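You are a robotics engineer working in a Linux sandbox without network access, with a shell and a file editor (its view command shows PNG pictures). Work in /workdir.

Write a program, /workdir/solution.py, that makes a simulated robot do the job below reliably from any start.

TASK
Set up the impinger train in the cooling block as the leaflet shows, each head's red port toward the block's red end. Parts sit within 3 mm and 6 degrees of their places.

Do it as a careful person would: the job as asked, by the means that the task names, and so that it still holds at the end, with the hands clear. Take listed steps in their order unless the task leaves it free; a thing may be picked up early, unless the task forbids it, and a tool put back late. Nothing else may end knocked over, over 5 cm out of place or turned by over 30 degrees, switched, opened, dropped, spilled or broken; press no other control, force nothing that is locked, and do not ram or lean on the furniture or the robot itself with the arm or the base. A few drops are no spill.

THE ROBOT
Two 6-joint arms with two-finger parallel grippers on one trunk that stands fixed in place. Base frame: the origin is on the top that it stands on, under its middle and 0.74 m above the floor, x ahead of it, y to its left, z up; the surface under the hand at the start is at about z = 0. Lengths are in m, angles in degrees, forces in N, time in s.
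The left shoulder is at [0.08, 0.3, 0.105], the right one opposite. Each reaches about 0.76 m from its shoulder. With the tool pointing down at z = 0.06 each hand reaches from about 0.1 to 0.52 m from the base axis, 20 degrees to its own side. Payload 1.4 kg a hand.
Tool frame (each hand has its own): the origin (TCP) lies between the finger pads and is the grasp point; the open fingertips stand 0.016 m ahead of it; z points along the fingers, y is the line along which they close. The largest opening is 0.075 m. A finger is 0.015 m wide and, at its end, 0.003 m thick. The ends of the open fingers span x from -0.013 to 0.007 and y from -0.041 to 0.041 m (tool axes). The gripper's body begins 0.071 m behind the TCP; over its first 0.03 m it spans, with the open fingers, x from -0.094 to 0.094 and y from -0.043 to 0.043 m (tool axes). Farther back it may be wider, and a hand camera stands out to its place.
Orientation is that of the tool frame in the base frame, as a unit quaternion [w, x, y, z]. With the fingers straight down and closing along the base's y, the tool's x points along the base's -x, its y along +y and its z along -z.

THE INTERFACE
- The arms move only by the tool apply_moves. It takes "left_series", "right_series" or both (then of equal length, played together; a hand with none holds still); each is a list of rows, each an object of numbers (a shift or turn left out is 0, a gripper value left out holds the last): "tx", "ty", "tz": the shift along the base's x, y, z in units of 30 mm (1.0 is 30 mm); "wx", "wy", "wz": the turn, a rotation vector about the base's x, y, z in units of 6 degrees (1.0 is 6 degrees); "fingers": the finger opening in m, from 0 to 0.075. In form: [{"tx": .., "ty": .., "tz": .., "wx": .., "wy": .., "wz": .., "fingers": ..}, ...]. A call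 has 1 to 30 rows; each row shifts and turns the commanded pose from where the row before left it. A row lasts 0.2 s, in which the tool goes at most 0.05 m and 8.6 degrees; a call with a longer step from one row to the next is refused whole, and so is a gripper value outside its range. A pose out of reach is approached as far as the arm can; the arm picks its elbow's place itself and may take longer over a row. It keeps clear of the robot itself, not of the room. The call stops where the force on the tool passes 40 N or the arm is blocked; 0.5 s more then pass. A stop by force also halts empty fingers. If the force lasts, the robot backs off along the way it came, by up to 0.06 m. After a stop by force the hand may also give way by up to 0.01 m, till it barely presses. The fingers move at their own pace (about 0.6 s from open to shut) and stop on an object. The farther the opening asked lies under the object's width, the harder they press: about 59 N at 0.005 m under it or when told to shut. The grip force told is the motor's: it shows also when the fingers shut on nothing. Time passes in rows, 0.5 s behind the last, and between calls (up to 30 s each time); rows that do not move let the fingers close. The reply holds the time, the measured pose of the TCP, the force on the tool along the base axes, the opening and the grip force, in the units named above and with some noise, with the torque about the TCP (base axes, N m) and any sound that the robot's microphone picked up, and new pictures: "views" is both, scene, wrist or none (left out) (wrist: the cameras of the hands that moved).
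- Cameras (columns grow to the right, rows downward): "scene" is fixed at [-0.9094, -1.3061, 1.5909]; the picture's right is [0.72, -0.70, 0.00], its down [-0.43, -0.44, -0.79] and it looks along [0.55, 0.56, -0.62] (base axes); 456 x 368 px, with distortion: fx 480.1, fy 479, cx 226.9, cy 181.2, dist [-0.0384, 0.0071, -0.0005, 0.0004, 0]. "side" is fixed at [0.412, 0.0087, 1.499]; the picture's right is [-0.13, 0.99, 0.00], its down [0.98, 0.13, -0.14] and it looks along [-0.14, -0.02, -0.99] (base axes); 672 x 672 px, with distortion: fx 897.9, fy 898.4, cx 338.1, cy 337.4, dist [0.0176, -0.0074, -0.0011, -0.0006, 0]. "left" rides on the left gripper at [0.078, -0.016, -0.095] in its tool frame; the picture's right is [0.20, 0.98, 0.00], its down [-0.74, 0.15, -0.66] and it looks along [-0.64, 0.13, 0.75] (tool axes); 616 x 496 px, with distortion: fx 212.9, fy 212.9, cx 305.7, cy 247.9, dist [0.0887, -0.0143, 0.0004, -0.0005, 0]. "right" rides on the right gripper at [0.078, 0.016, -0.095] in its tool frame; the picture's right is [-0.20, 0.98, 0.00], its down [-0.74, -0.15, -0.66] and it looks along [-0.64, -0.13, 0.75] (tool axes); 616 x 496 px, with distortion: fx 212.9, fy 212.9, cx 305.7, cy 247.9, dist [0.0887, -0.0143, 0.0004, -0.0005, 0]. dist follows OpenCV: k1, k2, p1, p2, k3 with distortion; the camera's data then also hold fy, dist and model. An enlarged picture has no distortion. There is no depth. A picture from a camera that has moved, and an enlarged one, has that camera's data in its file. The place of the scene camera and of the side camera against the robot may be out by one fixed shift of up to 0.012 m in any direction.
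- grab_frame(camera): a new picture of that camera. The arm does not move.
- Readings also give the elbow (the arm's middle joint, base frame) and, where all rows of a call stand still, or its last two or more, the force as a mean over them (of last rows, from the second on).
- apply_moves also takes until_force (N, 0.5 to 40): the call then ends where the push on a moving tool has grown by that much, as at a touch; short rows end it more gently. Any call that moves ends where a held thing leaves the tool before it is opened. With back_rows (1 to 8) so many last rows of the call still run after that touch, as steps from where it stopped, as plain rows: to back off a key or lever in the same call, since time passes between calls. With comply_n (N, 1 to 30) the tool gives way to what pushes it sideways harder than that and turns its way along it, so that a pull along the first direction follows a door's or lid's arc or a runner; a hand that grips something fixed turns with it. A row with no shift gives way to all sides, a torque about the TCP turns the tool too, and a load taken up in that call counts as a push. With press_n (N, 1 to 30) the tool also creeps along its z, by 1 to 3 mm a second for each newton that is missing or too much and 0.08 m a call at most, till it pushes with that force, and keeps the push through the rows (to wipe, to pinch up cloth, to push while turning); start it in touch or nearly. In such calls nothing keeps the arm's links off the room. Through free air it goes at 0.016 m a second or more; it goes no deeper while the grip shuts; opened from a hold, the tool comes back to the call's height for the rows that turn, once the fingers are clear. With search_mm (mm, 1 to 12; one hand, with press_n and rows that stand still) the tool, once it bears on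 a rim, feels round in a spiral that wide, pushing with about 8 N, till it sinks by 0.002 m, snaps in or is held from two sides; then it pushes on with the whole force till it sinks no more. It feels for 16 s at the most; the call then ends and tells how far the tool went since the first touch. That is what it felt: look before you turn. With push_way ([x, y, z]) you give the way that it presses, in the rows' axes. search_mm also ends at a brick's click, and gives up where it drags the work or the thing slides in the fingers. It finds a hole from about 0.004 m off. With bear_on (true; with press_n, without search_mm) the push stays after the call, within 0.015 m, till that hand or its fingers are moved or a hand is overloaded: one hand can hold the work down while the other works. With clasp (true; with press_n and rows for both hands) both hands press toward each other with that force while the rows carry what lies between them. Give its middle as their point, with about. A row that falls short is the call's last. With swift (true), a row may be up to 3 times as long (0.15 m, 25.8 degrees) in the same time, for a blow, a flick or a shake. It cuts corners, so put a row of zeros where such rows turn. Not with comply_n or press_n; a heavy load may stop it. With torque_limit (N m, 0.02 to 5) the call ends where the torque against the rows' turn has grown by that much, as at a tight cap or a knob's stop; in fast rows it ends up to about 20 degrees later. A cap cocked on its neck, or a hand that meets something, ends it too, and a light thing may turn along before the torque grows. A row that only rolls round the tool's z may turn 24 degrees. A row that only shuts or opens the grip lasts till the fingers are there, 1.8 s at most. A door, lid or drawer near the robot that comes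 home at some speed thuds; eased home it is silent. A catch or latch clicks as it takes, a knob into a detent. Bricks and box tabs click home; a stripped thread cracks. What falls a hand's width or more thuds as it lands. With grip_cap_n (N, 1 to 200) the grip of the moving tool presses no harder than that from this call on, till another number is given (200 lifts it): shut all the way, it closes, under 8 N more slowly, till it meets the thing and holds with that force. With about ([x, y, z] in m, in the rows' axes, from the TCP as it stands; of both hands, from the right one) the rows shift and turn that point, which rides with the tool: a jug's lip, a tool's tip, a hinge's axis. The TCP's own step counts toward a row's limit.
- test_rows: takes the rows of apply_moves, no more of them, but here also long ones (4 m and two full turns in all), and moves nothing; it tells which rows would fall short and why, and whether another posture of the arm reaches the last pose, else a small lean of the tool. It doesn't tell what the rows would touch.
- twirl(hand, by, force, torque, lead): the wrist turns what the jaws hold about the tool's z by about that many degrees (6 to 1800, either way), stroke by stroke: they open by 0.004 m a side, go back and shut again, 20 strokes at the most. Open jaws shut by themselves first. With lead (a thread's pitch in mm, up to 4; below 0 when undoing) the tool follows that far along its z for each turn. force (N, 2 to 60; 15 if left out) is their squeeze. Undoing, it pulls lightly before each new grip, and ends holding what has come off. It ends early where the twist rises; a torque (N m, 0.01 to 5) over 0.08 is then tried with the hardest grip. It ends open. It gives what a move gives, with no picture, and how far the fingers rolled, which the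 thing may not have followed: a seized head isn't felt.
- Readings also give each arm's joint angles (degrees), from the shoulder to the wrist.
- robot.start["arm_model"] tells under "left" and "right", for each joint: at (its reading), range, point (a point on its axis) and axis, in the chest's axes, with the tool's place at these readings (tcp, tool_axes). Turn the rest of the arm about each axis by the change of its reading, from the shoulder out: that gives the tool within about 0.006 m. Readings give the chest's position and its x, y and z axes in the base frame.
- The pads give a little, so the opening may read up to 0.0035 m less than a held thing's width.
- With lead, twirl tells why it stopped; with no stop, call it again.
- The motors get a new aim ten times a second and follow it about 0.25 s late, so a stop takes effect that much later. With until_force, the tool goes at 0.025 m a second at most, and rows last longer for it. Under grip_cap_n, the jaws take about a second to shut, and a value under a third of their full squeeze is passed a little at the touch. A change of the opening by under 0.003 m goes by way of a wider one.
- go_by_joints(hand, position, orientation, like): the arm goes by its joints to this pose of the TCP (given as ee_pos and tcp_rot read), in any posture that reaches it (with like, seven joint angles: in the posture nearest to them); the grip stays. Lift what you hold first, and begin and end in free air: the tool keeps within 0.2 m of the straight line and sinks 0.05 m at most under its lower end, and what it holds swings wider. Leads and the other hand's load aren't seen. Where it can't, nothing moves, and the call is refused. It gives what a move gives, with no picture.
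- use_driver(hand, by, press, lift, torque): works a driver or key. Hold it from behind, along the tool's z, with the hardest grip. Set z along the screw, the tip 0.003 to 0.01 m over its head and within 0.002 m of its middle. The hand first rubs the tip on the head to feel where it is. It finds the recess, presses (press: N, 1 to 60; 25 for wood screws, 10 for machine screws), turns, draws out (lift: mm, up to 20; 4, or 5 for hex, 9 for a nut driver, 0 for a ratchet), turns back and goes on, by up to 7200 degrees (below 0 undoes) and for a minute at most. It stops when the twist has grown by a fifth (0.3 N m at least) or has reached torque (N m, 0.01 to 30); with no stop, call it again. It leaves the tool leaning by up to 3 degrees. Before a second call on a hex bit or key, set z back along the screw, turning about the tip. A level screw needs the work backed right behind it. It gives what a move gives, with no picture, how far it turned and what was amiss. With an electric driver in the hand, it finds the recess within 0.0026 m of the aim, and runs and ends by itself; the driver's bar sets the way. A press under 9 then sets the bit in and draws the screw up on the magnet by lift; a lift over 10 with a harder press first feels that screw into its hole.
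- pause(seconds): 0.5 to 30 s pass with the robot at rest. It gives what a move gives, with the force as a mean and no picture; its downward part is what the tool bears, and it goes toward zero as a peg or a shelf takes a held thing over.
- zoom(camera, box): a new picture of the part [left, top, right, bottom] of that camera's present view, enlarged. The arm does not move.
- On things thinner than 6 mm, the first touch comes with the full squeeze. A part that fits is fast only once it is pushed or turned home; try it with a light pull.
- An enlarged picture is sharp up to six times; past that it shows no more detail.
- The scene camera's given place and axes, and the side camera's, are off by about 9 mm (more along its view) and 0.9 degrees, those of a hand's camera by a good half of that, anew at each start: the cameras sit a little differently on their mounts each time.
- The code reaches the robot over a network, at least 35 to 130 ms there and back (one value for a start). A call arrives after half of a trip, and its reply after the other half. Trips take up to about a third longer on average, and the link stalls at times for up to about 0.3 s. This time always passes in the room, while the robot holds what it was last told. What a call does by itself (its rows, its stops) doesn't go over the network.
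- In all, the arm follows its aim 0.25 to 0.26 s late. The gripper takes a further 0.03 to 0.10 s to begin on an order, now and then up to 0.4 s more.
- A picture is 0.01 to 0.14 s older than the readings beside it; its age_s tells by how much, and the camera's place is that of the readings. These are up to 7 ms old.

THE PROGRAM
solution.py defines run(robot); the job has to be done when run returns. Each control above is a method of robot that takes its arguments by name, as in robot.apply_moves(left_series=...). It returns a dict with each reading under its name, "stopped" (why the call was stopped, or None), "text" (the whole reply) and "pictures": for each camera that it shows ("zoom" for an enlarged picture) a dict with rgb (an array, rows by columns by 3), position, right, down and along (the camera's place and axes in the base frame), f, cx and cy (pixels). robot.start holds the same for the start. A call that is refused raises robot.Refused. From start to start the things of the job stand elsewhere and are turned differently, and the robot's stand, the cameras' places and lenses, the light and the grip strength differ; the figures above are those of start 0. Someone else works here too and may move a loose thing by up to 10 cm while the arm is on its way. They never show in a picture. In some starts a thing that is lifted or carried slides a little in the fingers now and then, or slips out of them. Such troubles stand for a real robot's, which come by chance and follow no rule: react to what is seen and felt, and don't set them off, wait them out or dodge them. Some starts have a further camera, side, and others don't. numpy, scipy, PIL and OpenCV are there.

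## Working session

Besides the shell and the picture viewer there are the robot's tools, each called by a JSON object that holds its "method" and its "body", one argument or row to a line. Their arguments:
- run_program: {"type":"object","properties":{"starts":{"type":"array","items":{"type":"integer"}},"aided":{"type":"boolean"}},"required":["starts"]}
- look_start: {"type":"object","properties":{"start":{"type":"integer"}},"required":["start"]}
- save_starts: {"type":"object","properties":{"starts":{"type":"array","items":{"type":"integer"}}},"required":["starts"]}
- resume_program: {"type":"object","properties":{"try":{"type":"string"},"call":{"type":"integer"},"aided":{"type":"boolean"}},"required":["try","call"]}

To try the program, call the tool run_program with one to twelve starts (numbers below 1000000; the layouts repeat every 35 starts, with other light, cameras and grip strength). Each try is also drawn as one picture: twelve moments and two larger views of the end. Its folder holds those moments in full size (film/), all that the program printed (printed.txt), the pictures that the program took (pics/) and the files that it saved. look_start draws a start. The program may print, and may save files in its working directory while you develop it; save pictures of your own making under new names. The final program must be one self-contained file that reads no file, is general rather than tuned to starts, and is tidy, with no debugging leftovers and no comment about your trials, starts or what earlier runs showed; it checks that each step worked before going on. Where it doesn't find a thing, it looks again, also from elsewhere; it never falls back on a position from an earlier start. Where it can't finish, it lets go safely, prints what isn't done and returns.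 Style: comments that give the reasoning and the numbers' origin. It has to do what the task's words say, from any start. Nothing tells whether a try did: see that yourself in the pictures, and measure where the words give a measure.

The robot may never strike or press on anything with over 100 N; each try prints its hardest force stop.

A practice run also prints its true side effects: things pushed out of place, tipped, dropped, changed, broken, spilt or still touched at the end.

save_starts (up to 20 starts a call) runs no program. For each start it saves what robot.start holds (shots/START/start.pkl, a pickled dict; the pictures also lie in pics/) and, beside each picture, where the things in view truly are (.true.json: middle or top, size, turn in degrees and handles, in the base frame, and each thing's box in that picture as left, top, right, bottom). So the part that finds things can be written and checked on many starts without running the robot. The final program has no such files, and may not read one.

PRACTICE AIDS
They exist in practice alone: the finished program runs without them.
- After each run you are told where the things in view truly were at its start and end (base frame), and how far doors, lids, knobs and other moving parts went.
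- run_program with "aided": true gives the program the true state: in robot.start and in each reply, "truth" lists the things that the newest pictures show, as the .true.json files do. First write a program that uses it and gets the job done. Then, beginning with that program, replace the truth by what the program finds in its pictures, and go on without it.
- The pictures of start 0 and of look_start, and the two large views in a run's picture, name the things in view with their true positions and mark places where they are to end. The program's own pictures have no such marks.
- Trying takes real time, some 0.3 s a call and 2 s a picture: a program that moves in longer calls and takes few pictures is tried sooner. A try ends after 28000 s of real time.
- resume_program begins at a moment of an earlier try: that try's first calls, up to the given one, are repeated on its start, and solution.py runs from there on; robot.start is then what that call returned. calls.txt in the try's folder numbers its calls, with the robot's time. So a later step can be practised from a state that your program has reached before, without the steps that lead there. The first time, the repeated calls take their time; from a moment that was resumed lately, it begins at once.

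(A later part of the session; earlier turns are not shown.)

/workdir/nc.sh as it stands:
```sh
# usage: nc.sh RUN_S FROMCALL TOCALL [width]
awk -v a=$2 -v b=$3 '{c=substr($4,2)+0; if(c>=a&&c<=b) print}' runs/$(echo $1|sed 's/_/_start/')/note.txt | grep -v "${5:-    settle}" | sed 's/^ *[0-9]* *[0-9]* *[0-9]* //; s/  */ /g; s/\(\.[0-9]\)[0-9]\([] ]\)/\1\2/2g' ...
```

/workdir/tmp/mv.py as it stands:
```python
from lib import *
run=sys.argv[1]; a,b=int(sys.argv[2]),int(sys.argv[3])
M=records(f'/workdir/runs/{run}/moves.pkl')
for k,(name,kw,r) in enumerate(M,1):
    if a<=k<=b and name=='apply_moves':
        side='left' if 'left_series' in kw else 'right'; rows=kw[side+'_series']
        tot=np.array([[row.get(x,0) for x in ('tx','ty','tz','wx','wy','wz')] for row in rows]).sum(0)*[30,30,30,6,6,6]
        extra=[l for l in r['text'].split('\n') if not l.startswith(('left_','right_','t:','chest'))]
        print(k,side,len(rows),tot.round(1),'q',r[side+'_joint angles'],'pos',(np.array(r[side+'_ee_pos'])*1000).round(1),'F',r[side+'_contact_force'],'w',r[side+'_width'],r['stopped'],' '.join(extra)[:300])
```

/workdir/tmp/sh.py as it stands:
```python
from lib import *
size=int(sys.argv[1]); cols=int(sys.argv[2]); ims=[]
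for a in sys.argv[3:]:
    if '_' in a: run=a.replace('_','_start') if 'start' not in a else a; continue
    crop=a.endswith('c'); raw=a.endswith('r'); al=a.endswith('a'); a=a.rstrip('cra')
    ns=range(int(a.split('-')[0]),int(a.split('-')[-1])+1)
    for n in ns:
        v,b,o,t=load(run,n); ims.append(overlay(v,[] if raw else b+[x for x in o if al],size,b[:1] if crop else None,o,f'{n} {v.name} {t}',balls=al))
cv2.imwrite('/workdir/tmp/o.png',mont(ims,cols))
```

View /workdir/tmp/o.png

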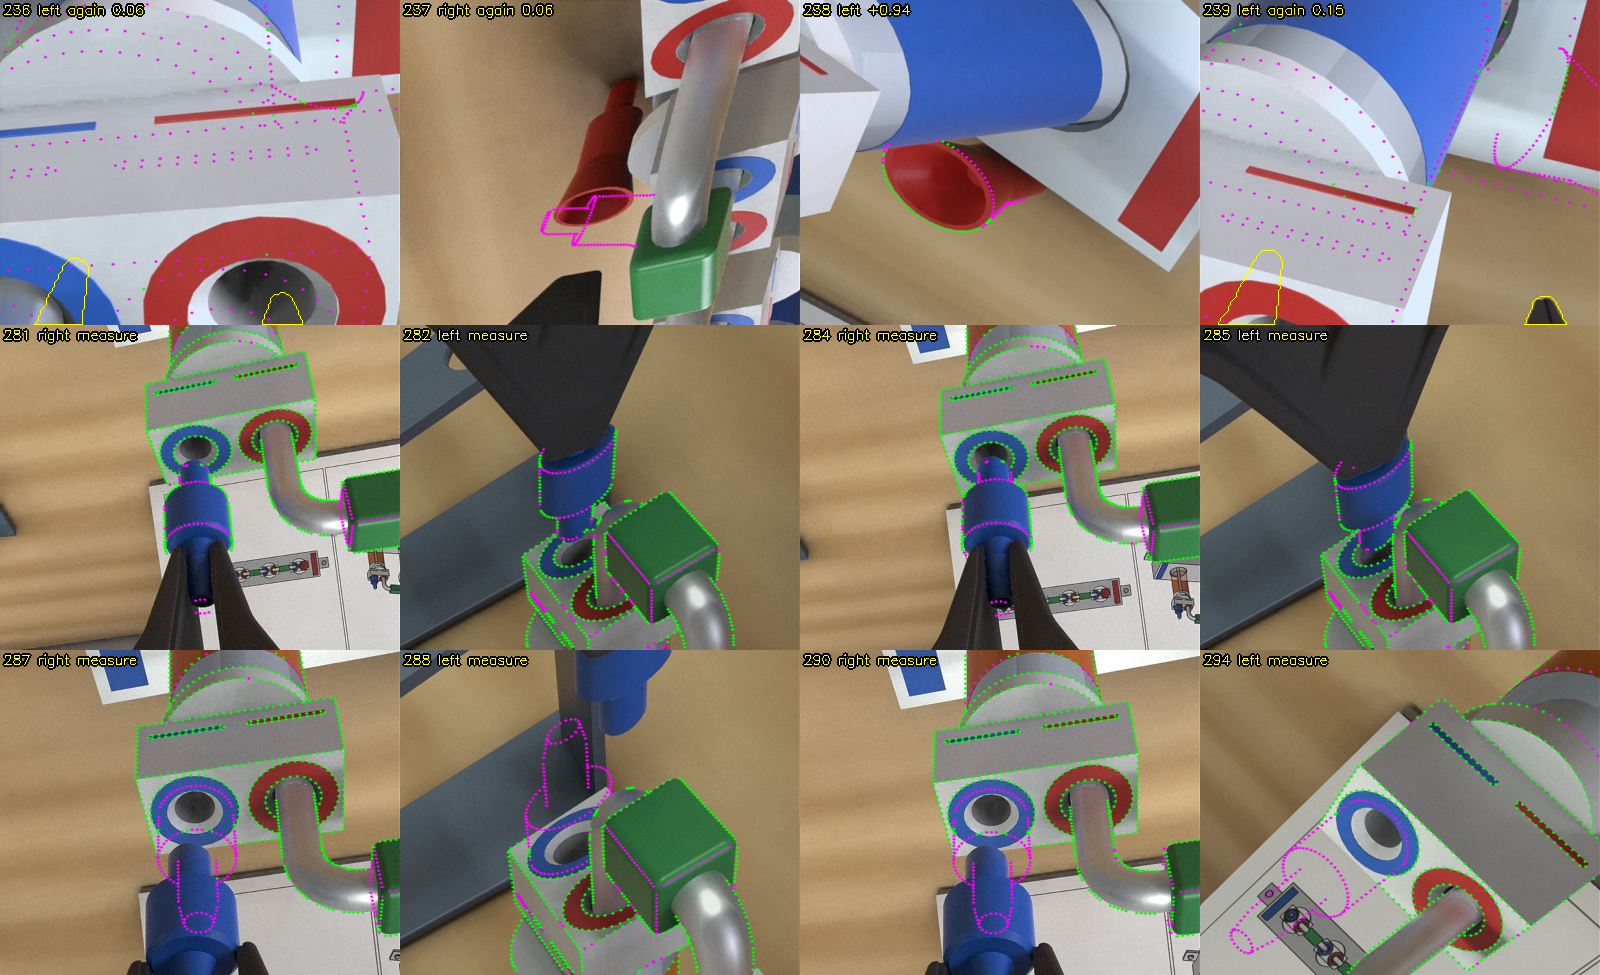

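```bash
cd /workdir/tmp && python3 mv.py 022_start19 705 708 | cut -c1-200; python3 sh.py 520 3 022_19 277c 307c 310c 288r 022_20 1; cd ..; grep -B2 "TROUBLE" runs/022_start{11,20,3,4}/note.txt runs/021_start34/note.txt | cut -d/ -f2- | sed 's/note.txt. *[0-9]* *[0-9]* *[0-9]*//; s/  */ /g' | cut -c1-190
```

```text
705 right 24 [ 0.1  0.2 -9.7 -0.8 -0.2 -0.1] q [6.4, 3.8, 0.0, 90.4, 68.1, 93.8, 2.0] pos [ 376.6 -274.   168.7] F [-0.4, 0.2, 0.2] w 0.006 None right joints allow a turn about the tool's z of: [120.0
706 right 10 [-0.4 -0.9 -8.1  0.2 -0.5 -0.3] q [6.3, 2.6, 0.0, 92.6, 66.0, 93.9, 2.1] pos [ 376.4 -274.7  165.2] F [-2.4, -0.6, 2.1] w 0.006 None right joints allow a turn about the tool's z of: [120.
707 right 1 [ 0.  0. -0.  0. -0.  0.] q [6.4, 2.9, 0.0, 92.9, 65.5, 94.0, 2.0] pos [ 377.5 -274.5  162.4] F [0.4, 0.7, 0.3] w 0.0151 None right joints allow a turn about the tool's z of: [120.0, -120.
708 right 5 [-12.    1.5  38.1   0.   -0.    0. ] q [6.7, 2.4, 0.0, 85.2, 74.1, 94.0, 2.4] pos [ 366.  -273.6  197.6] F [-1.1, -0.5, -3.2] w 0.0151 None right joints allow a turn about the tool's z of
022_start11/ c662 TAKE nipple [ 284.67 -172.27 21.01] right cost 2.14 w 8 [ 48. -31. 152. 24. -31. -37.] [ 0. 0. 60. 209.44]
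022_start11/ c666 again 0.98 [ 7.44 -0.81 -0.71 -0.15 -0.01 -0.17] ['#248', '#249']
022_start11/ c666 TROUBLE the nipple lies otherwise than it seemed
--
022_start20/ c470 neighbour fittings rack 0.91 [-2.33 -0.06 0.14 0.03 0.42 -0.62] #207
022_start20/ c472 again 0.90 [ 29.54 21.15 5.67 74.5 -97.24 -129.65] ['#208', '#209']
022_start20/ c472 TROUBLE the nipple lies otherwise than it seemed
--
022_start3/ c665 inspect left 0.66 ['#253', '#254']
022_start3/ c667 inspect right 0.79 ['#255', '#256']
022_start3/ c667 TROUBLE the nozzle was not where it had been
--
022_start4/ c395 DOWN head [ 91.29 532.21 18. ] cost 3.01 [ 89. 5. 123. 48. -33. -54.]
022_start4/ c398 refit 1 0.99 [-0.28 -0.28 0.28 -0.08 -0.07 -0.15] #183
022_start4/ c399 TROUBLE the left arm was stopped: stopped in row 7 (left hand): the held thing left the tool; the commanded pose is now the measured one
--
022_start4/ c764 TAKE nozzle [132.23 278.86 21.26] left cost 4.36 w 22 [ 17. -14. 143. 73. -8. 18.] [ 90. 0. 60. 209.44]
022_start4/ c767 again 1.02 [-1.85 -0.45 2.25 -0.05 -0.17 0.06] ['#327', '#328']
022_start4/ c767 TROUBLE the nozzle lies otherwise than it seemed
--
022_start4/ c782 refit 16 0.49 [15.54 -2.1 -3.01 1.92 16.01 1.93] False
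022_start4/ c782 unmeasured ['left#333', 'right#334']
022_start4/ c782 TROUBLE the nozzle could not be measured against its place
--
022_start4/ c789 refit 10 0.87 [16.89 -6.91 0.51 8.37 19.68 6.71] False
022_start4/ c789 measure [0.92 1.07] [0.92 1.05 1.07] off [12.47 2.11 32.9 ] tilt 14.8 arm [0.71 0.45 1.35] yaw [-0.35] left#336 right#337 side#338
022_start4/ c790 TROUBLE the left arm does not reach there
--
021_start34/ c676 refit 1 0.92 [-1.84 -1.99 1.46 3.76 -3.64 0.01] False
021_start34/ c676 measure [0.92 0.83] [0.94 0.84 0.73] off [0.42 0.48 0.16] tilt 5.4 arm [-0.85 -0.2 0.91] yaw [-1.47] right#265 left#266 scene#267
021_start34/ c676 TROUBLE the nozzle does not sit properly
```

View /workdir/tmp/o.png

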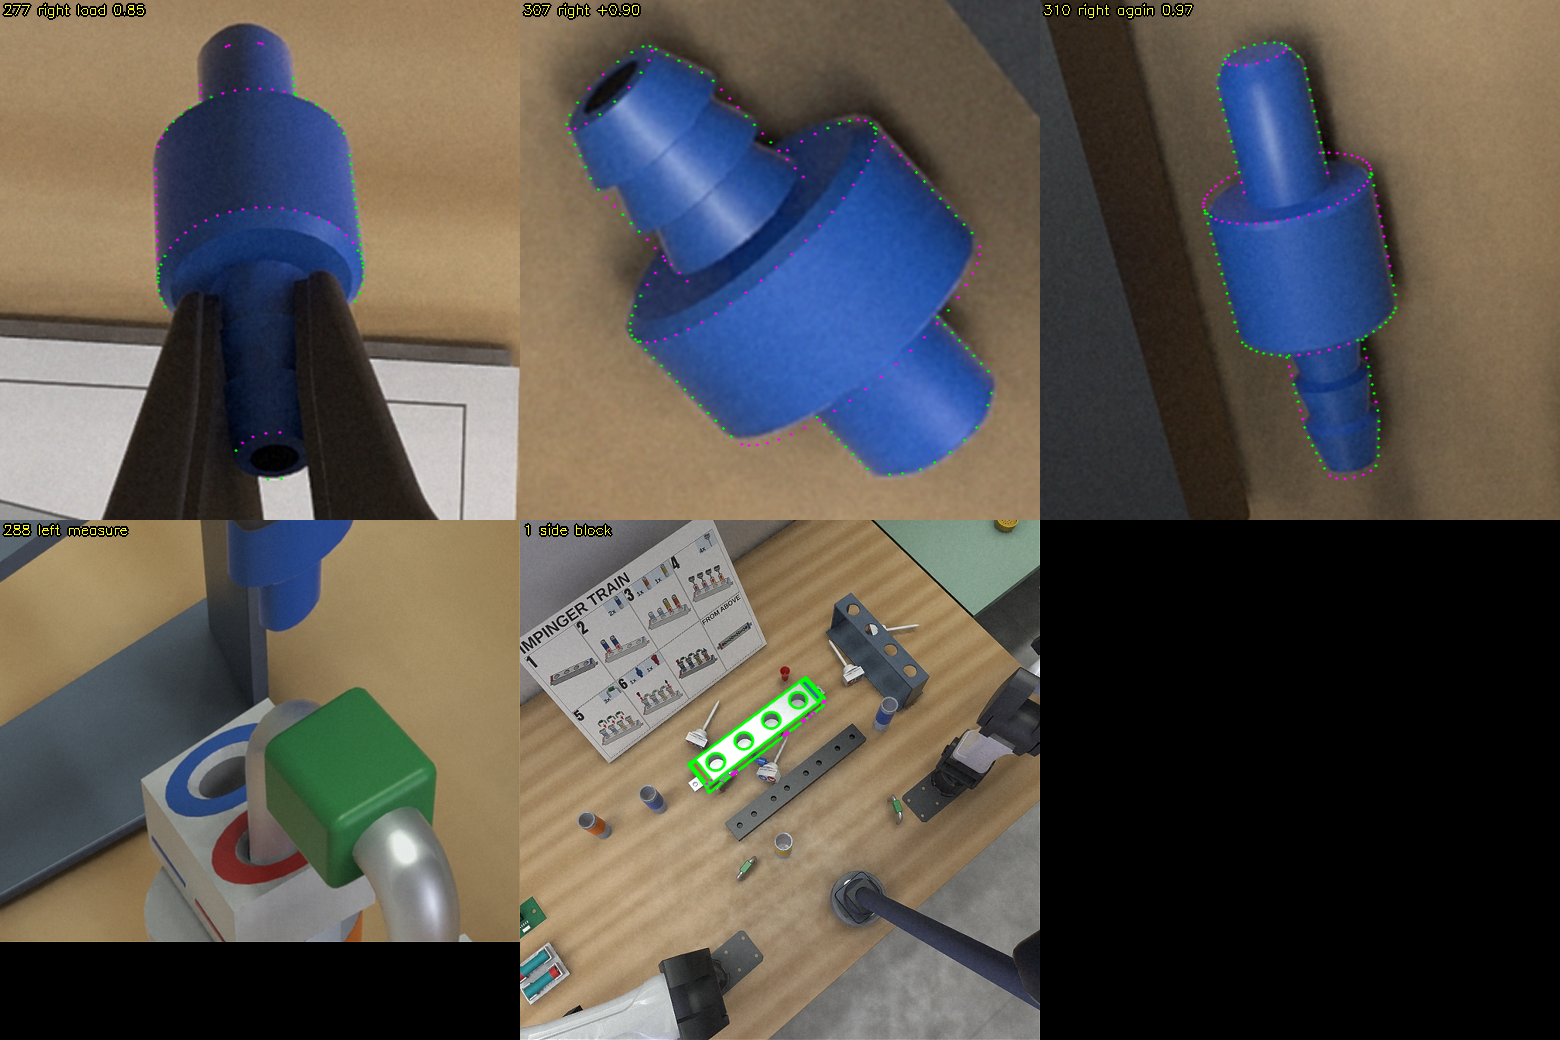

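```bash
cd /workdir; sh nc.sh 022_4 383 400 150; (cd tmp; python3 mv.py 022_start4 399 399| cut -c1-170); sh nc.sh 022_4 767 800 150; echo; sh nc.sh 022_0 764 779 150 xx; echo;  sh nc.sh 022_29 219 235 150 xx; echo; sh nc.sh 022_3 659 672 150
```

```text
c384 neighbour head stand 0.56 [ 2.2 -1.3 3.7 -0.4 0.0 0.0] #179
c386 again 1.00 [-0.0 -4.9 1.0 -0.7 0.2 -0.1] ['#180', '#181']
c393 width 4.80 [-0.3 -0.4 -1.4 0.2 0.1 0.1]
c395 refit 1 1.05 [ 0.1 -0.1 0.3 -0.5 -0.2 -0.0] #182
c395 DOWN head [ 91.29 532.2 18. ] cost 3.0 [ 89. 5. 123. 48. -33. -54.]
c398 refit 1 0.99 [-0.2 -0.2 0.2 -0.0 -0.0 -0.1] #183
c399 TROUBLE the left arm was stopped: stopped in row 7 (left hand): the held thing left the tool; the commanded pose is now the measured one
c400 LOST head [137.19 559.2 26.2 ]
399 left 7 [ -3.    1.  -50.5  -0.5   0.7  -0. ] q [-89.0, 4.3, 0.0, 122.6, 47.2, 56.1, -54.1] pos [127.8 569.   35.9] F [0.3, -0.7, -0.6] w 0.0 stopped in row 7 (left ha
c767 again 1.02 [-1.8 -0.4 2.2 -0.0 -0.1 0.0] ['#327', '#328']
c767 TROUBLE the nozzle lies otherwise than it seemed
c767 TAKE nozzle [130.31 278.4 23.5] left cost 4.8 w 22 [-20. -15. 141. 74. 7. 26.] [ 90. 0. 60. 209.4]
c770 again 0.94 [ 0.2 0.4 -1.0 0.0 0.0 0.2] ['#329', '#330']
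c775 width 19.70 [ 0.4 -0.0 0.1 0.0 0.4 -0.0]
c777 refit 10 0.77 [-5.4 -1.4 0.9 3.5 -4.5 0.8] #331
c778 INSERT 12 nozzle cost 1.25 facing 180 [-17. 2. 98. 77. 20. -88.]
c780 refit 10 0.82 [-3.9 -0.3 -0.3 -1.1 -5.3 -0.7] #332
c782 refit 16 0.49 [15.5 -2.1 -3.0 1.9 16.0 1.9] False
c782 unmeasured ['left#333', 'right#334']
c782 TROUBLE the nozzle could not be measured against its place
c783 INSERT 12 nozzle cost 0.94 facing 45 [ 24. 2. 99. 79. -25. 97.]
c786 refit 10 0.84 [-6.3 0.0 -1.3 -0.2 -9.7 -0.6] #335
c789 refit 10 0.87 [16.8 -6.9 0.5 8.3 19.6 6.7] False
c789 measure [0.92 1.0] [0.9 1.0 1.0] off [12.4 2.1 32.9 ] tilt 14.8 arm [0.7 0.4 1.3] yaw [-0.3] left#336 right#337 side#338
c790 TROUBLE the left arm does not reach there
c791 INSERT 12 nozzle cost 1.33 facing -165 [-16. 3. 96. 75. 19. -68.]
c794 refit 1 0.90 [-0.8 0.2 -0.4 -0.2 -0.2 -0.0] #339
c797 refit 1 0.94 [ 0.1 -0.1 0.0 0.2 0.1 0.0] False
c797 measure [0.91 0.9] [0.8 0.9 0.9 ] off [-0.1 -2.1 27.2] tilt 0.4 arm [-0.1 -0.7 1.2 ] yaw [-0.2] left#340 right#341 scene#342

c764 in [ 0.46 0.1 -0.6 0.1 0.6 0.2 ] [-0.2, -0.2, -0.3]
c765 home [ 0.08 -0.2 -0.4 -0.4 -0.5 0.2] [1.5, 1.2, 3.1] 
c770 refit 1 1.09 [-0.1 0.4 0.0 0.4 0.4 -0.1] False
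c770 measure [0.96 0.9] [0.9 1.0 0.9 ] off [ 0.1 0.0 -0.1] tilt 0.1 arm [ 0.5 -1.2 1.4 ] yaw [-0.6] left#308 right#309 scene#310
c770 TAKE nipple [480.16 106.5 21.0] right cost 1.9 w 8 [37. 54. 51. 43. 34. 42.] [ 0. 0. 60. 209.4]
c774 again 0.70 [ 3. 7.2 -2.5 2.9 -0.3 0.1] ['#311', '#312']
c775 settle [-1.81 1.8 1.0 0.9 0.0 0.2 ]
c776 settle [ 0.96 1.8 7.8 0.5 -0.6 0.0]
c778 TROUBLE something holds the right hand back
c778 TAKE nipple [483.05 112.7 18.3] left cost 2.2 w 8 [-13. 34. 83. 52. -41. -74.] [ 0. 0. 60. 209.4]

c219 again 1.09 [-10.4 -33.4 4.2 -25.5 -12.5 5.1] ['#121', '#122']
c219 TROUBLE the head lies otherwise than it seemed
c219 TAKE head [459.68 -70.7 11.9] left cost 3.7 w 6 [-42. 55. 48. 67. 5. 94.] [ 0. 0. 60. 142.6]
c222 again 1.08 [-0.9 -1. 0.9 -0.0 -0.1 -0.1] ['#123', '#124']
c223 settle [ 1.13 0.6 -0.3 -0.1 -0.0 -0.3 ]
c224 settle [ 1.86 2.5 -0.3 -0.1 0.2 0.3]
c225 settle [-1.11 0.3 -1.8 0.0 0.4 0.2]
c226 settle [ 0.74 -1.0 2.2 -0.1 -0.3 -0.1]
c227 width 4.90 [-0.2 1.1 -2.3 -0.0 0.6 -0. ]
c229 refit 1 1.09 [-0.8 1.6 0.0 0.3 -0.8 -0.5] #125
c229 DOWN head [352.98 436.1 18. ] cost 2.4 [ 16. 0. 129. 32. -9. -76.]
c233 refit 16 0.25 [-33.6 0.1 68. -0.2 -79.4 0.2] #126
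c234 settle [-53.55 -17.2 -39.6 -4.7 13.3 0.7]
c234 TROUBLE something holds the left hand back
c234 DOWN head [290.3 306.81 18. ] cost 2.4 [ 4. 9. 118. 58. 20. 55.]

c661 inspect right 0.71 ['#252']
c665 inspect left 0.66 ['#253', '#254']
c667 inspect right 0.79 ['#255', '#256']
c667 TROUBLE the nozzle was not where it had been
c667 TAKE nozzle [ 174.94 -301.6 21.3 ] left cost 2.4 w 22 [-75. 53. 54. 33. -22. -22.] [ 0. 0. 60. 209.4]
c671 again 0.65 [ 0.9 -5.1 4.4 -0.2 -1.0 0.2] ['#257', '#258']
```

```bash
cd /workdir/tmp; python3 sh.py 400 4 022_4 331 332 333 336 022_0 311 312 022_29 125 126r 022_3 250 252 253 257; python3 mv.py 022_start29 230 238 | cut -c1-150; python3 mv.py 022_start0 775 776 | cut -c1-150; sh ../nc.sh 022_29 235 250 2>/dev/null; cd ..; sh nc.sh 022_29 235 250 140; sh nc.sh 022_3 655 659 140
```

```text
230 left 23 [-76.3 487.8   2.7  59.8 -18.6 -97.2] q [-14.3, -3.0, 0.0, 117.0, 45.1, 82.4, -73.4] pos [375.  400.5  90.9] F [-0.5, -1.5, 0.8] w 0.0046 
231 left 4 [ -6.1   2.1 -12.3   0.5   0.1   0.1] q [-14.7, -4.9, 0.0, 119.8, 41.7, 82.2, -73.7] pos [374.8 402.5  89.8] F [-0.2, -0.6, 7.0] w 0.0046 N
232 left 4 [ -5.9   0.1 -11.2   0.    2.5   0. ] q [-14.6, -4.8, 0.0, 119.9, 41.6, 82.4, -73.8] pos [375.  402.5  89. ] F [-3.6, -0.6, 11.9] w 0.0046 
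234 left 7 [ -6.    0.2 -54.5  -0.2   2.4   0.1] q [-14.8, -1.5, 0.0, 125.3, 21.3, 83.3, -75.0] pos [421.8 418.8  75.9] F [-5.6, -1.3, 16.5] w 0.0048 
235 left 21 [-107.5  -75.    -1.5  -11.7   16.7  118.3] q [-14.4, -17.7, 0.0, 144.1, 34.9, 94.5, 45.4] pos [278.8 337.5  19.9] F [3.1, 1.8, 5.7] w 0.0
236 left 6 [35.5  6.3 54.5 13.  21.2  2.2] q [-3.2, 6.3, 0.0, 114.7, 70.3, 110.5, 59.6] pos [279.  335.   58.8] F [-1.6, 1.3, -1.1] w 0.0043 None left
237 left 4 [35.3  8.8 15.6  2.  -7.1 -2.8] q [-2.7, 6.2, 0.0, 110.1, 67.8, 112.8, 57.7] pos [312.1 342.1  73.5] F [0.8, 0.6, -0.2] w 0.0043 None left 
775 right 3 [  4.3   7.6 -15.2   2.4  -0.   -0.8] q [35.3, 49.4, 0.0, 55.7, 43.0, 56.3, -42.7] pos [483.5  82.   60. ] F [4.7, 2.2, 1.5] w 0.0318 None
776 right 1 [-1.8  1.9  1.   0.9  0.   0.2] q [35.2, 49.1, 0.0, 57.8, 41.2, 55.6, -42.3] pos [480.8  82.1  53.2] F [3.2, 2.3, 0.7] w 0.0318 None right
c238 refit 16 0 None None
c245 inspect left 0.87 ['#127']
c245 TAKE head [323.46 382.6 11.6 ] left cost 4.3 w 42 [ 42. 27. 102. 62. -28. 12.] [ 0. 0. 60. 142.6]
c248 again 1.08 [ 0.6 -1.9 -0.0 -0.2 -0.9 0.3] ['#128', '#129']
c657 again 0.57 [ 1.1 -5.0 4.3 -1.3 0.3 -0.1] ['#250', '#251']
```

View /workdir/tmp/o.png

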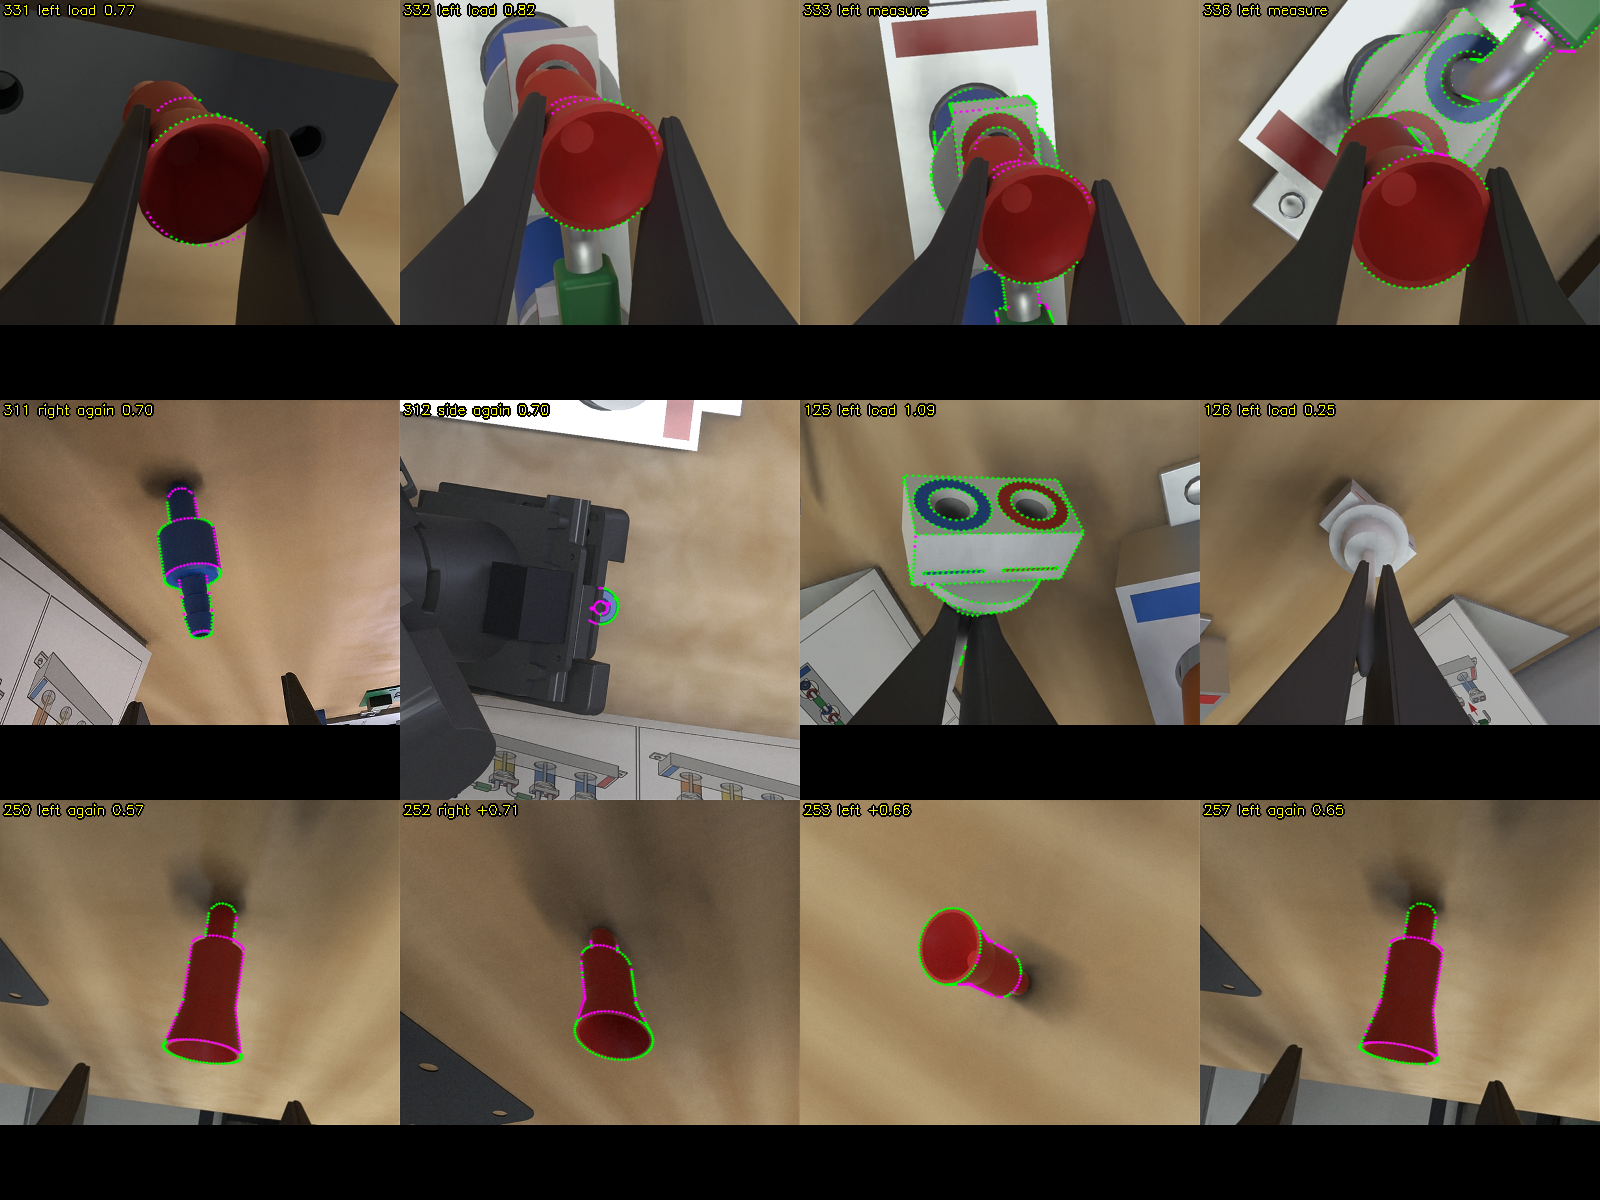

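```bash
cd /workdir; sed -n 1,125p src/20_shape.py; sed -n 60,211p src/40_fit.py
```

```text
# ---------------------------------------------------------------------------
# Shapes: boxes and cones serve for seeing, for hiding and for keeping clear
# ---------------------------------------------------------------------------

ANY, WHITE, PALE, DARK, SLATE, RED, BLUE, GREEN, YELLOW, ORANGE, PINK, SKY = range(12)


def frame_along(z):
    """Some rotation whose third axis is z."""
    z = unit(z)
    x = unit(np.cross(EY if abs(z[1]) < 0.9 else EX, z))
    return np.c_[x, np.cross(z, x), z]


class Shape:
    """A rigid thing. It is described in mm and kept in m.

    An edge point is a row: place, tangent, the normals of its two faces, the
    way out of the coloured side, and that side's colour.
    """

    def __init__(self, spacing=1.5):
        self.spacing, self.rounded = spacing * MM, 0
        self.boxes, self.cones, self.edges, self.outlines, self.paint = [], [], [], [], []

    def steps(self, length, least=1):
        count = max(least, int(np.ceil(length / self.spacing - 0.01)))
        return (np.arange(count)[:, None] + 0.5) / count

    def add_edges(self, *columns, colour):
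        rows = np.concatenate(np.broadcast_arrays(*columns), axis=1)
        self.edges.append(np.c_[rows, np.full(len(rows), colour)])

    def line(self, a, b, face_a, face_b, out, colour):
        self.add_edges(a + (b - a) * self.steps(norm(b - a)), unit(b - a), face_a, face_b, out, colour=colour)

    def box(self, middle, size, colour=None, turn=np.eye(3), rounded=0):
        """A box; with a colour, its edges are looked for. Rounded edges show a little farther in."""
        middle, half = np.multiply(middle, MM), np.multiply(size, MM / 2)
        self.boxes.append((pose(turn, middle), half))
        if colour is None:
            return self
        self.rounded = max(self.rounded, 0.3 * rounded * MM)
        inner = half - 0.3 * rounded * MM
        for k, s, t in itertools.product(range(3), (-1, 1), (-1, 1)):
            i, j = (k + 1) % 3, (k + 2) % 3
            a, b = turn[:, i] * s, turn[:, j] * t
            centre, reach = middle + a * inner[i] + b * inner[j], turn[:, k] * (half[k] - rounded * MM)
            self.line(centre - reach, centre + reach, a, b, a + b, colour)
        return self

    def cone(self, a, b, radius_a, radius_b, colour=None):
        """A cut cone from a to b; with a colour, its two outlines are looked for."""
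        a, b = np.multiply(a, MM), np.multiply(b, MM)
        length, radius, widening = norm(b - a), radius_a * MM, (radius_b - radius_a) * MM
        self.cones.append((pose(frame_along(b - a), a), np.array([length, radius, widening / length])))
        if colour is not None:
            t = self.steps(length)
            self.outlines.append(np.c_[a + (b - a) * t, unit(b - a) + 0 * t, radius + widening * t,
                                       widening / length + 0 * t, colour + 0 * t])
        return self

    def turned(self, low, high, radius_low, radius_high, colour, rims=""):
        """A cone about the z axis, with a sharp rim at its "low" and/or "high" end."""
        self.cone(EZ * low, EZ * high, radius_low, radius_high, colour)
        slope = (radius_high - radius_low) / (high - low)
        if "low" in rims:
            self.ring(EZ * low, radius_low, colour, face=-EZ, slope=slope)
        if "high" in rims:
            self.ring(EZ * high, radius_high, colour, slope=slope)
        return self

    def ring(self, middle, radius, colour, face=EZ, slope=None, inside=True):
        """A circle round the z direction: drawn on a face, round a wall (no face), or a rim between both."""
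        t = 2 * np.pi * self.steps(2 * np.pi * radius * MM, 8)
        out, along = np.cos(t) * EX + np.sin(t) * EY, np.cos(t) * EY - np.sin(t) * EX
        side = 1 if inside else -1
        if face is None:
            faces = out, out, EZ * side
        elif slope is None:
            faces = face, face, out * side
        else:
            wall = unit(out - EZ * slope)
            faces = face, wall, face + wall
        self.add_edges(np.multiply(middle, MM) + out * radius * MM, along, *faces, colour=colour)
        return self

    def stripe(self, middle, half_a, half_b, colour):
        """A painted rectangle that faces the way of half_a x half_b."""
        middle, a, b = np.multiply([middle, half_a, half_b], MM)
        face = unit(np.cross(a, b))
        for out, reach in ((a, b), (-a, b), (b, a), (-b, a)):
            self.line(middle + out - reach, middle + out + reach, face, face, unit(out), colour)
        return self.dabs((middle + np.linspace(-0.7, 0.7, 4)[:, None] * a) / MM, colour, face)

    def dabs(self, places, colour, face=(0, 0, 0), skin=0):
        """Places that must show this colour from the side of their face, or from any side without one.

        With a skin, the colour is on a wall of that radius round the z axis.
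        """
        self.paint += [np.r_[np.multiply(place, MM), face, skin * MM, colour] for place in places]
        return self

    def painted(self, eye):
        """The dabs for an eye (or many eyes) in the shape's frame: place, colour, facing."""
        sight = unit(eye[..., None, :] - self.paint[:, :3])
        facing = np.sum(sight * self.paint[:, 3:6], -1) >= 0.25 * norm(self.paint[:, 3:6])
        return self.paint[:, :3] + unit(sight * [1, 1, 0]) * self.paint[:, 6:7], self.paint[:, 7].astype(int), facing

    def done(self):
        self.edges = np.concatenate(self.edges) if self.edges else np.zeros((0, 16))
        self.outlines = np.concatenate(self.outlines) if self.outlines else np.zeros((0, 9))
        self.paint = np.reshape(self.paint, (-1, 8))
        self.box_frames = inverse(np.reshape([b[0] for b in self.boxes], (-1, 4, 4)))
        self.box_halves = np.reshape([b[1] for b in self.boxes], (-1, 1, 3))
        self.cone_frames = inverse(np.reshape([c[0] for c in self.cones], (-1, 4, 4)))
        self.cone_sizes = np.reshape([c[1] for c in self.cones], (-1, 3)).T[..., None]
        self.corners = self.hull_points()
        self.low, self.high = self.corners.min(0), self.corners.max(0)
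        self.middle = (self.low + self.high) / 2
        self.radius = norm(self.corners - self.middle).max()
        return self

        self.size = np.array(rgb.shape[1::-1])

    @property
    def eye(self):
        return self.pose[:3, 3]

    def level(self, k):
        """The picture halved k times."""
        while len(self.levels) <= k:
            self.levels.append(cv2.pyrDown(self.levels[-1]))
        return self.levels[k]

    def project(self, points):
        local = (points - self.eye) @ self.pose[:3, :3]
        return local[..., :2] / np.maximum(local[..., 2:], 1e-6) * self.f + self.centre

    def rays(self, pixels):
        flat = (np.asarray(pixels, float) - self.centre) / self.f
        return unit(np.concatenate([flat, np.ones_like(flat[..., :1])], -1) @ self.pose[:3, :3].T)

    def scale(self, point):
        """Pixels to the metre at that point."""
        return self.f / max((point - self.eye) @ self.pose[:3, 2], 0.02)

    def holds(self, pixels, border=2):
        return ((pixels > border) & (pixels < self.size - 1 - border)).all(-1)

    def blocked(self, points, bodies=()):
        """Which points the robot (kept in the camera's frame) or the bodies hide."""
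        return screened(apply(inverse(self.pose), points), self.screens) | hidden(self.eye, points, bodies, -0.3 * MM)


class Edges:
    """Edges of a picture that may belong to the visible edge points of a body: up to three for each point."""

    def __init__(self, body, view, others, reach):
        self.body, self.view = body, view
        self.scale = view.scale(body.middle)
        reach = max(reach * self.scale, 3.0)
        self.pixel = 2 ** int(np.clip(np.ceil(np.log2(reach / 12)), 0, 3))
        eye = apply(inverse(body.pose), view.eye)
        every = max(1, int(2.5 * self.pixel / (body.shape.spacing * self.scale)))
        place, tangent, out, colour, keep = body.shape.contour(eye, every)
        keep[keep] = ~body.shape.hides(eye, place[keep], -0.3 * MM - body.shape.rounded)
        self.possible = keep.sum()
        points = apply(body.pose, place)
        keep &= view.holds(view.project(points), 3 * self.pixel)
        keep[keep] = ~view.blocked(points[keep], [other for other in others if other is not body])
        self.points, self.colour, self.count = place[keep], colour[keep], int(keep.sum())
        if not self.count:
            return
        self.pixels = view.project(points[keep])
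        along = unit(view.project(apply(body.pose, self.points + 1e-4 * tangent[keep])) - self.pixels)
        outward = view.project(apply(body.pose, self.points + 1e-4 * out[keep])) - self.pixels
        self.normal = along[:, ::-1] * [1, -1]
        self.normal *= np.where(np.sum(self.normal * outward, 1) < 0, -1, 1)[:, None]
        self.search(along, int(np.ceil(reach / self.pixel)) + 3)

    def search(self, along, half):
        image = self.view.level(int(np.log2(self.pixel)))
        line = self.pixels[:, None] / self.pixel + self.normal[:, None] * np.arange(-half, half + 1)[:, None]
        profile = np.mean([cv2.remap(image, (line + along[:, None] * side).astype(np.float32), None,
                                     cv2.INTER_LINEAR, borderMode=cv2.BORDER_REPLICATE)
                           for side in (-1.2, 0, 1.2)], axis=0, dtype=np.float32)
        change = profile[:, 2:] - profile[:, :-2]
        grey = change.mean(-1)
        # A change of hue counts double: shadows and highlights change the brightness alone.
        slope = np.sqrt(grey ** 2 + 4 * np.mean((change - grey[..., None]) ** 2, -1))
        before, peak, after = slope[:, :-2], slope[:, 1:-1], slope[:, 2:]
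        suits = COLOUR_TABLE[self.colour[:, None], colour_index(profile)]
        inner, outer = np.maximum(suits[:, :-4], suits[:, 1:-3]), suits[:, 4:]
        strength = peak ** 2 / (peak ** 2 + 10 ** 2) * (peak >= before) * (peak > after) * (0.08 + 0.92 * inner)
        strength *= np.where(self.colour[:, None] >= RED, 1 - 0.6 * outer, 1)
        exact = np.arange(2 - half, half - 1) + 0.5 * (before - after) / np.minimum(before - 2 * peak + after, -1e-6)
        best = np.argsort(-strength, axis=1)[:, :3]
        self.strength = np.take_along_axis(strength, best, 1)
        self.offset = np.clip(np.take_along_axis(exact, best, 1), -half, half) * self.pixel

    def misses(self):
        """How far (pixels) each candidate lies outside its edge point, at the poses as they are now."""
        moved = self.view.project(apply(self.body.pose, self.points)) - self.pixels
        return self.offset - np.sum(moved * self.normal, 1)[:, None]

    def pulls(self, blur):
        """Each point's miss and weight, with candidates weighed by their nearness; and the width used."""
        width = max(blur * self.scale, 0.7 * self.pixel)
        misses = self.misses()
        weight = self.strength * np.exp(-0.5 * (misses / width) ** 2)
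        total = weight.sum(1) + 1e-9
        return (weight * misses).sum(1) / total, total / (total + 0.15), width

    def agreement(self, blur=0.4 * MM):
        """For each point, from 0 to 1, how clearly the picture has an edge there."""
        width = max(blur * self.scale, 0.9 * self.pixel)
        return (self.strength * np.exp(-0.5 * (self.misses() / width) ** 2)).max(1)

    def slopes(self):
        """The points, and how their pixels move along the normals as they shift."""
        points = apply(self.body.pose, self.points)
        local = (points - self.view.eye) @ self.view.pose[:3, :3]
        inward = -np.sum(self.normal * local[:, :2], 1) / local[:, 2]
        return points, np.c_[self.normal, inward] * (self.view.f / local[:, 2:]) @ self.view.pose[:3, :3].T


def doubt(shift, turn):
    """Information matrix of a pose that is known to so many mm and degrees (one number or three for each)."""
    return np.diag(1 / np.r_[np.ones(3) * shift * MM, np.ones(3) * turn * DEG] ** 2)


def fit(bodies, views, free, others=(), reach=4 * MM):
    """Move the free bodies and views till the bodies' edges lie on the pictures' edges.

    free maps each of them to the information that ties it to its present pose.
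    Returns the last Edges and, for each free one, its covariance.
    """
    slot = {node: slice(6 * k, 6 * k + 6) for k, node in enumerate(free)}
    anchor = {node: node.pose for node in free}
    scene = list(bodies) + [other for other in others if other not in bodies]
    reaches = [reach / 2.2 ** k for k in range(8) if reach / 2.2 ** k > 1.2 * MM] + [0.9 * MM]
    for reach in reaches:
        found = [Edges(body, view, scene, reach) for body in bodies for view in views]
        found = [edges for edges in found if edges.count > 5]
        for blur in reach * np.array([0.5, 0.4, 0.3, 0.22, 0.16]):
            matrix, pull = np.zeros((6 * len(free),) * 2), np.zeros(6 * len(free))
            for node, information in free.items():
                matrix[slot[node], slot[node]] = information
                pull[slot[node]] = information @ gap(node.pose, anchor[node])
            for edges in found:
                miss, weight, width = edges.pulls(blur)
                points, slope = edges.slopes()
                rows = np.zeros((edges.count, len(pull)))
                for node, sign in ((edges.body, 1), (edges.view, -1)):
                    if node in slot:
                        rows[:, slot[node]] = sign * np.c_[slope, np.cross(points - node.pose[:3, 3], slope)]
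                # Neighbouring points err alike, so each counts as if it were twice as unsure as the width.
                weighed = rows.T * (weight / (2 * width) ** 2)
                matrix += weighed @ rows
                pull += weighed @ miss
            step = np.linalg.solve(matrix, pull)
            for node in free:
                node.pose = nudged(node.pose, step[slot[node]])
    spread = np.linalg.inv(matrix)
    return found, {node: spread[slot[node], slot[node]] for node in free}


def support(found, body):
    """The share of the body's visible edge points that have an edge, and how much of it the best view shows."""
    own = [edges for edges in found if edges.body is body]
    if not own:
        return 0.0, 0.0
    return (float(np.concatenate([edges.agreement() for edges in own]).mean()),
            max(edges.count / edges.possible for edges in own))
```

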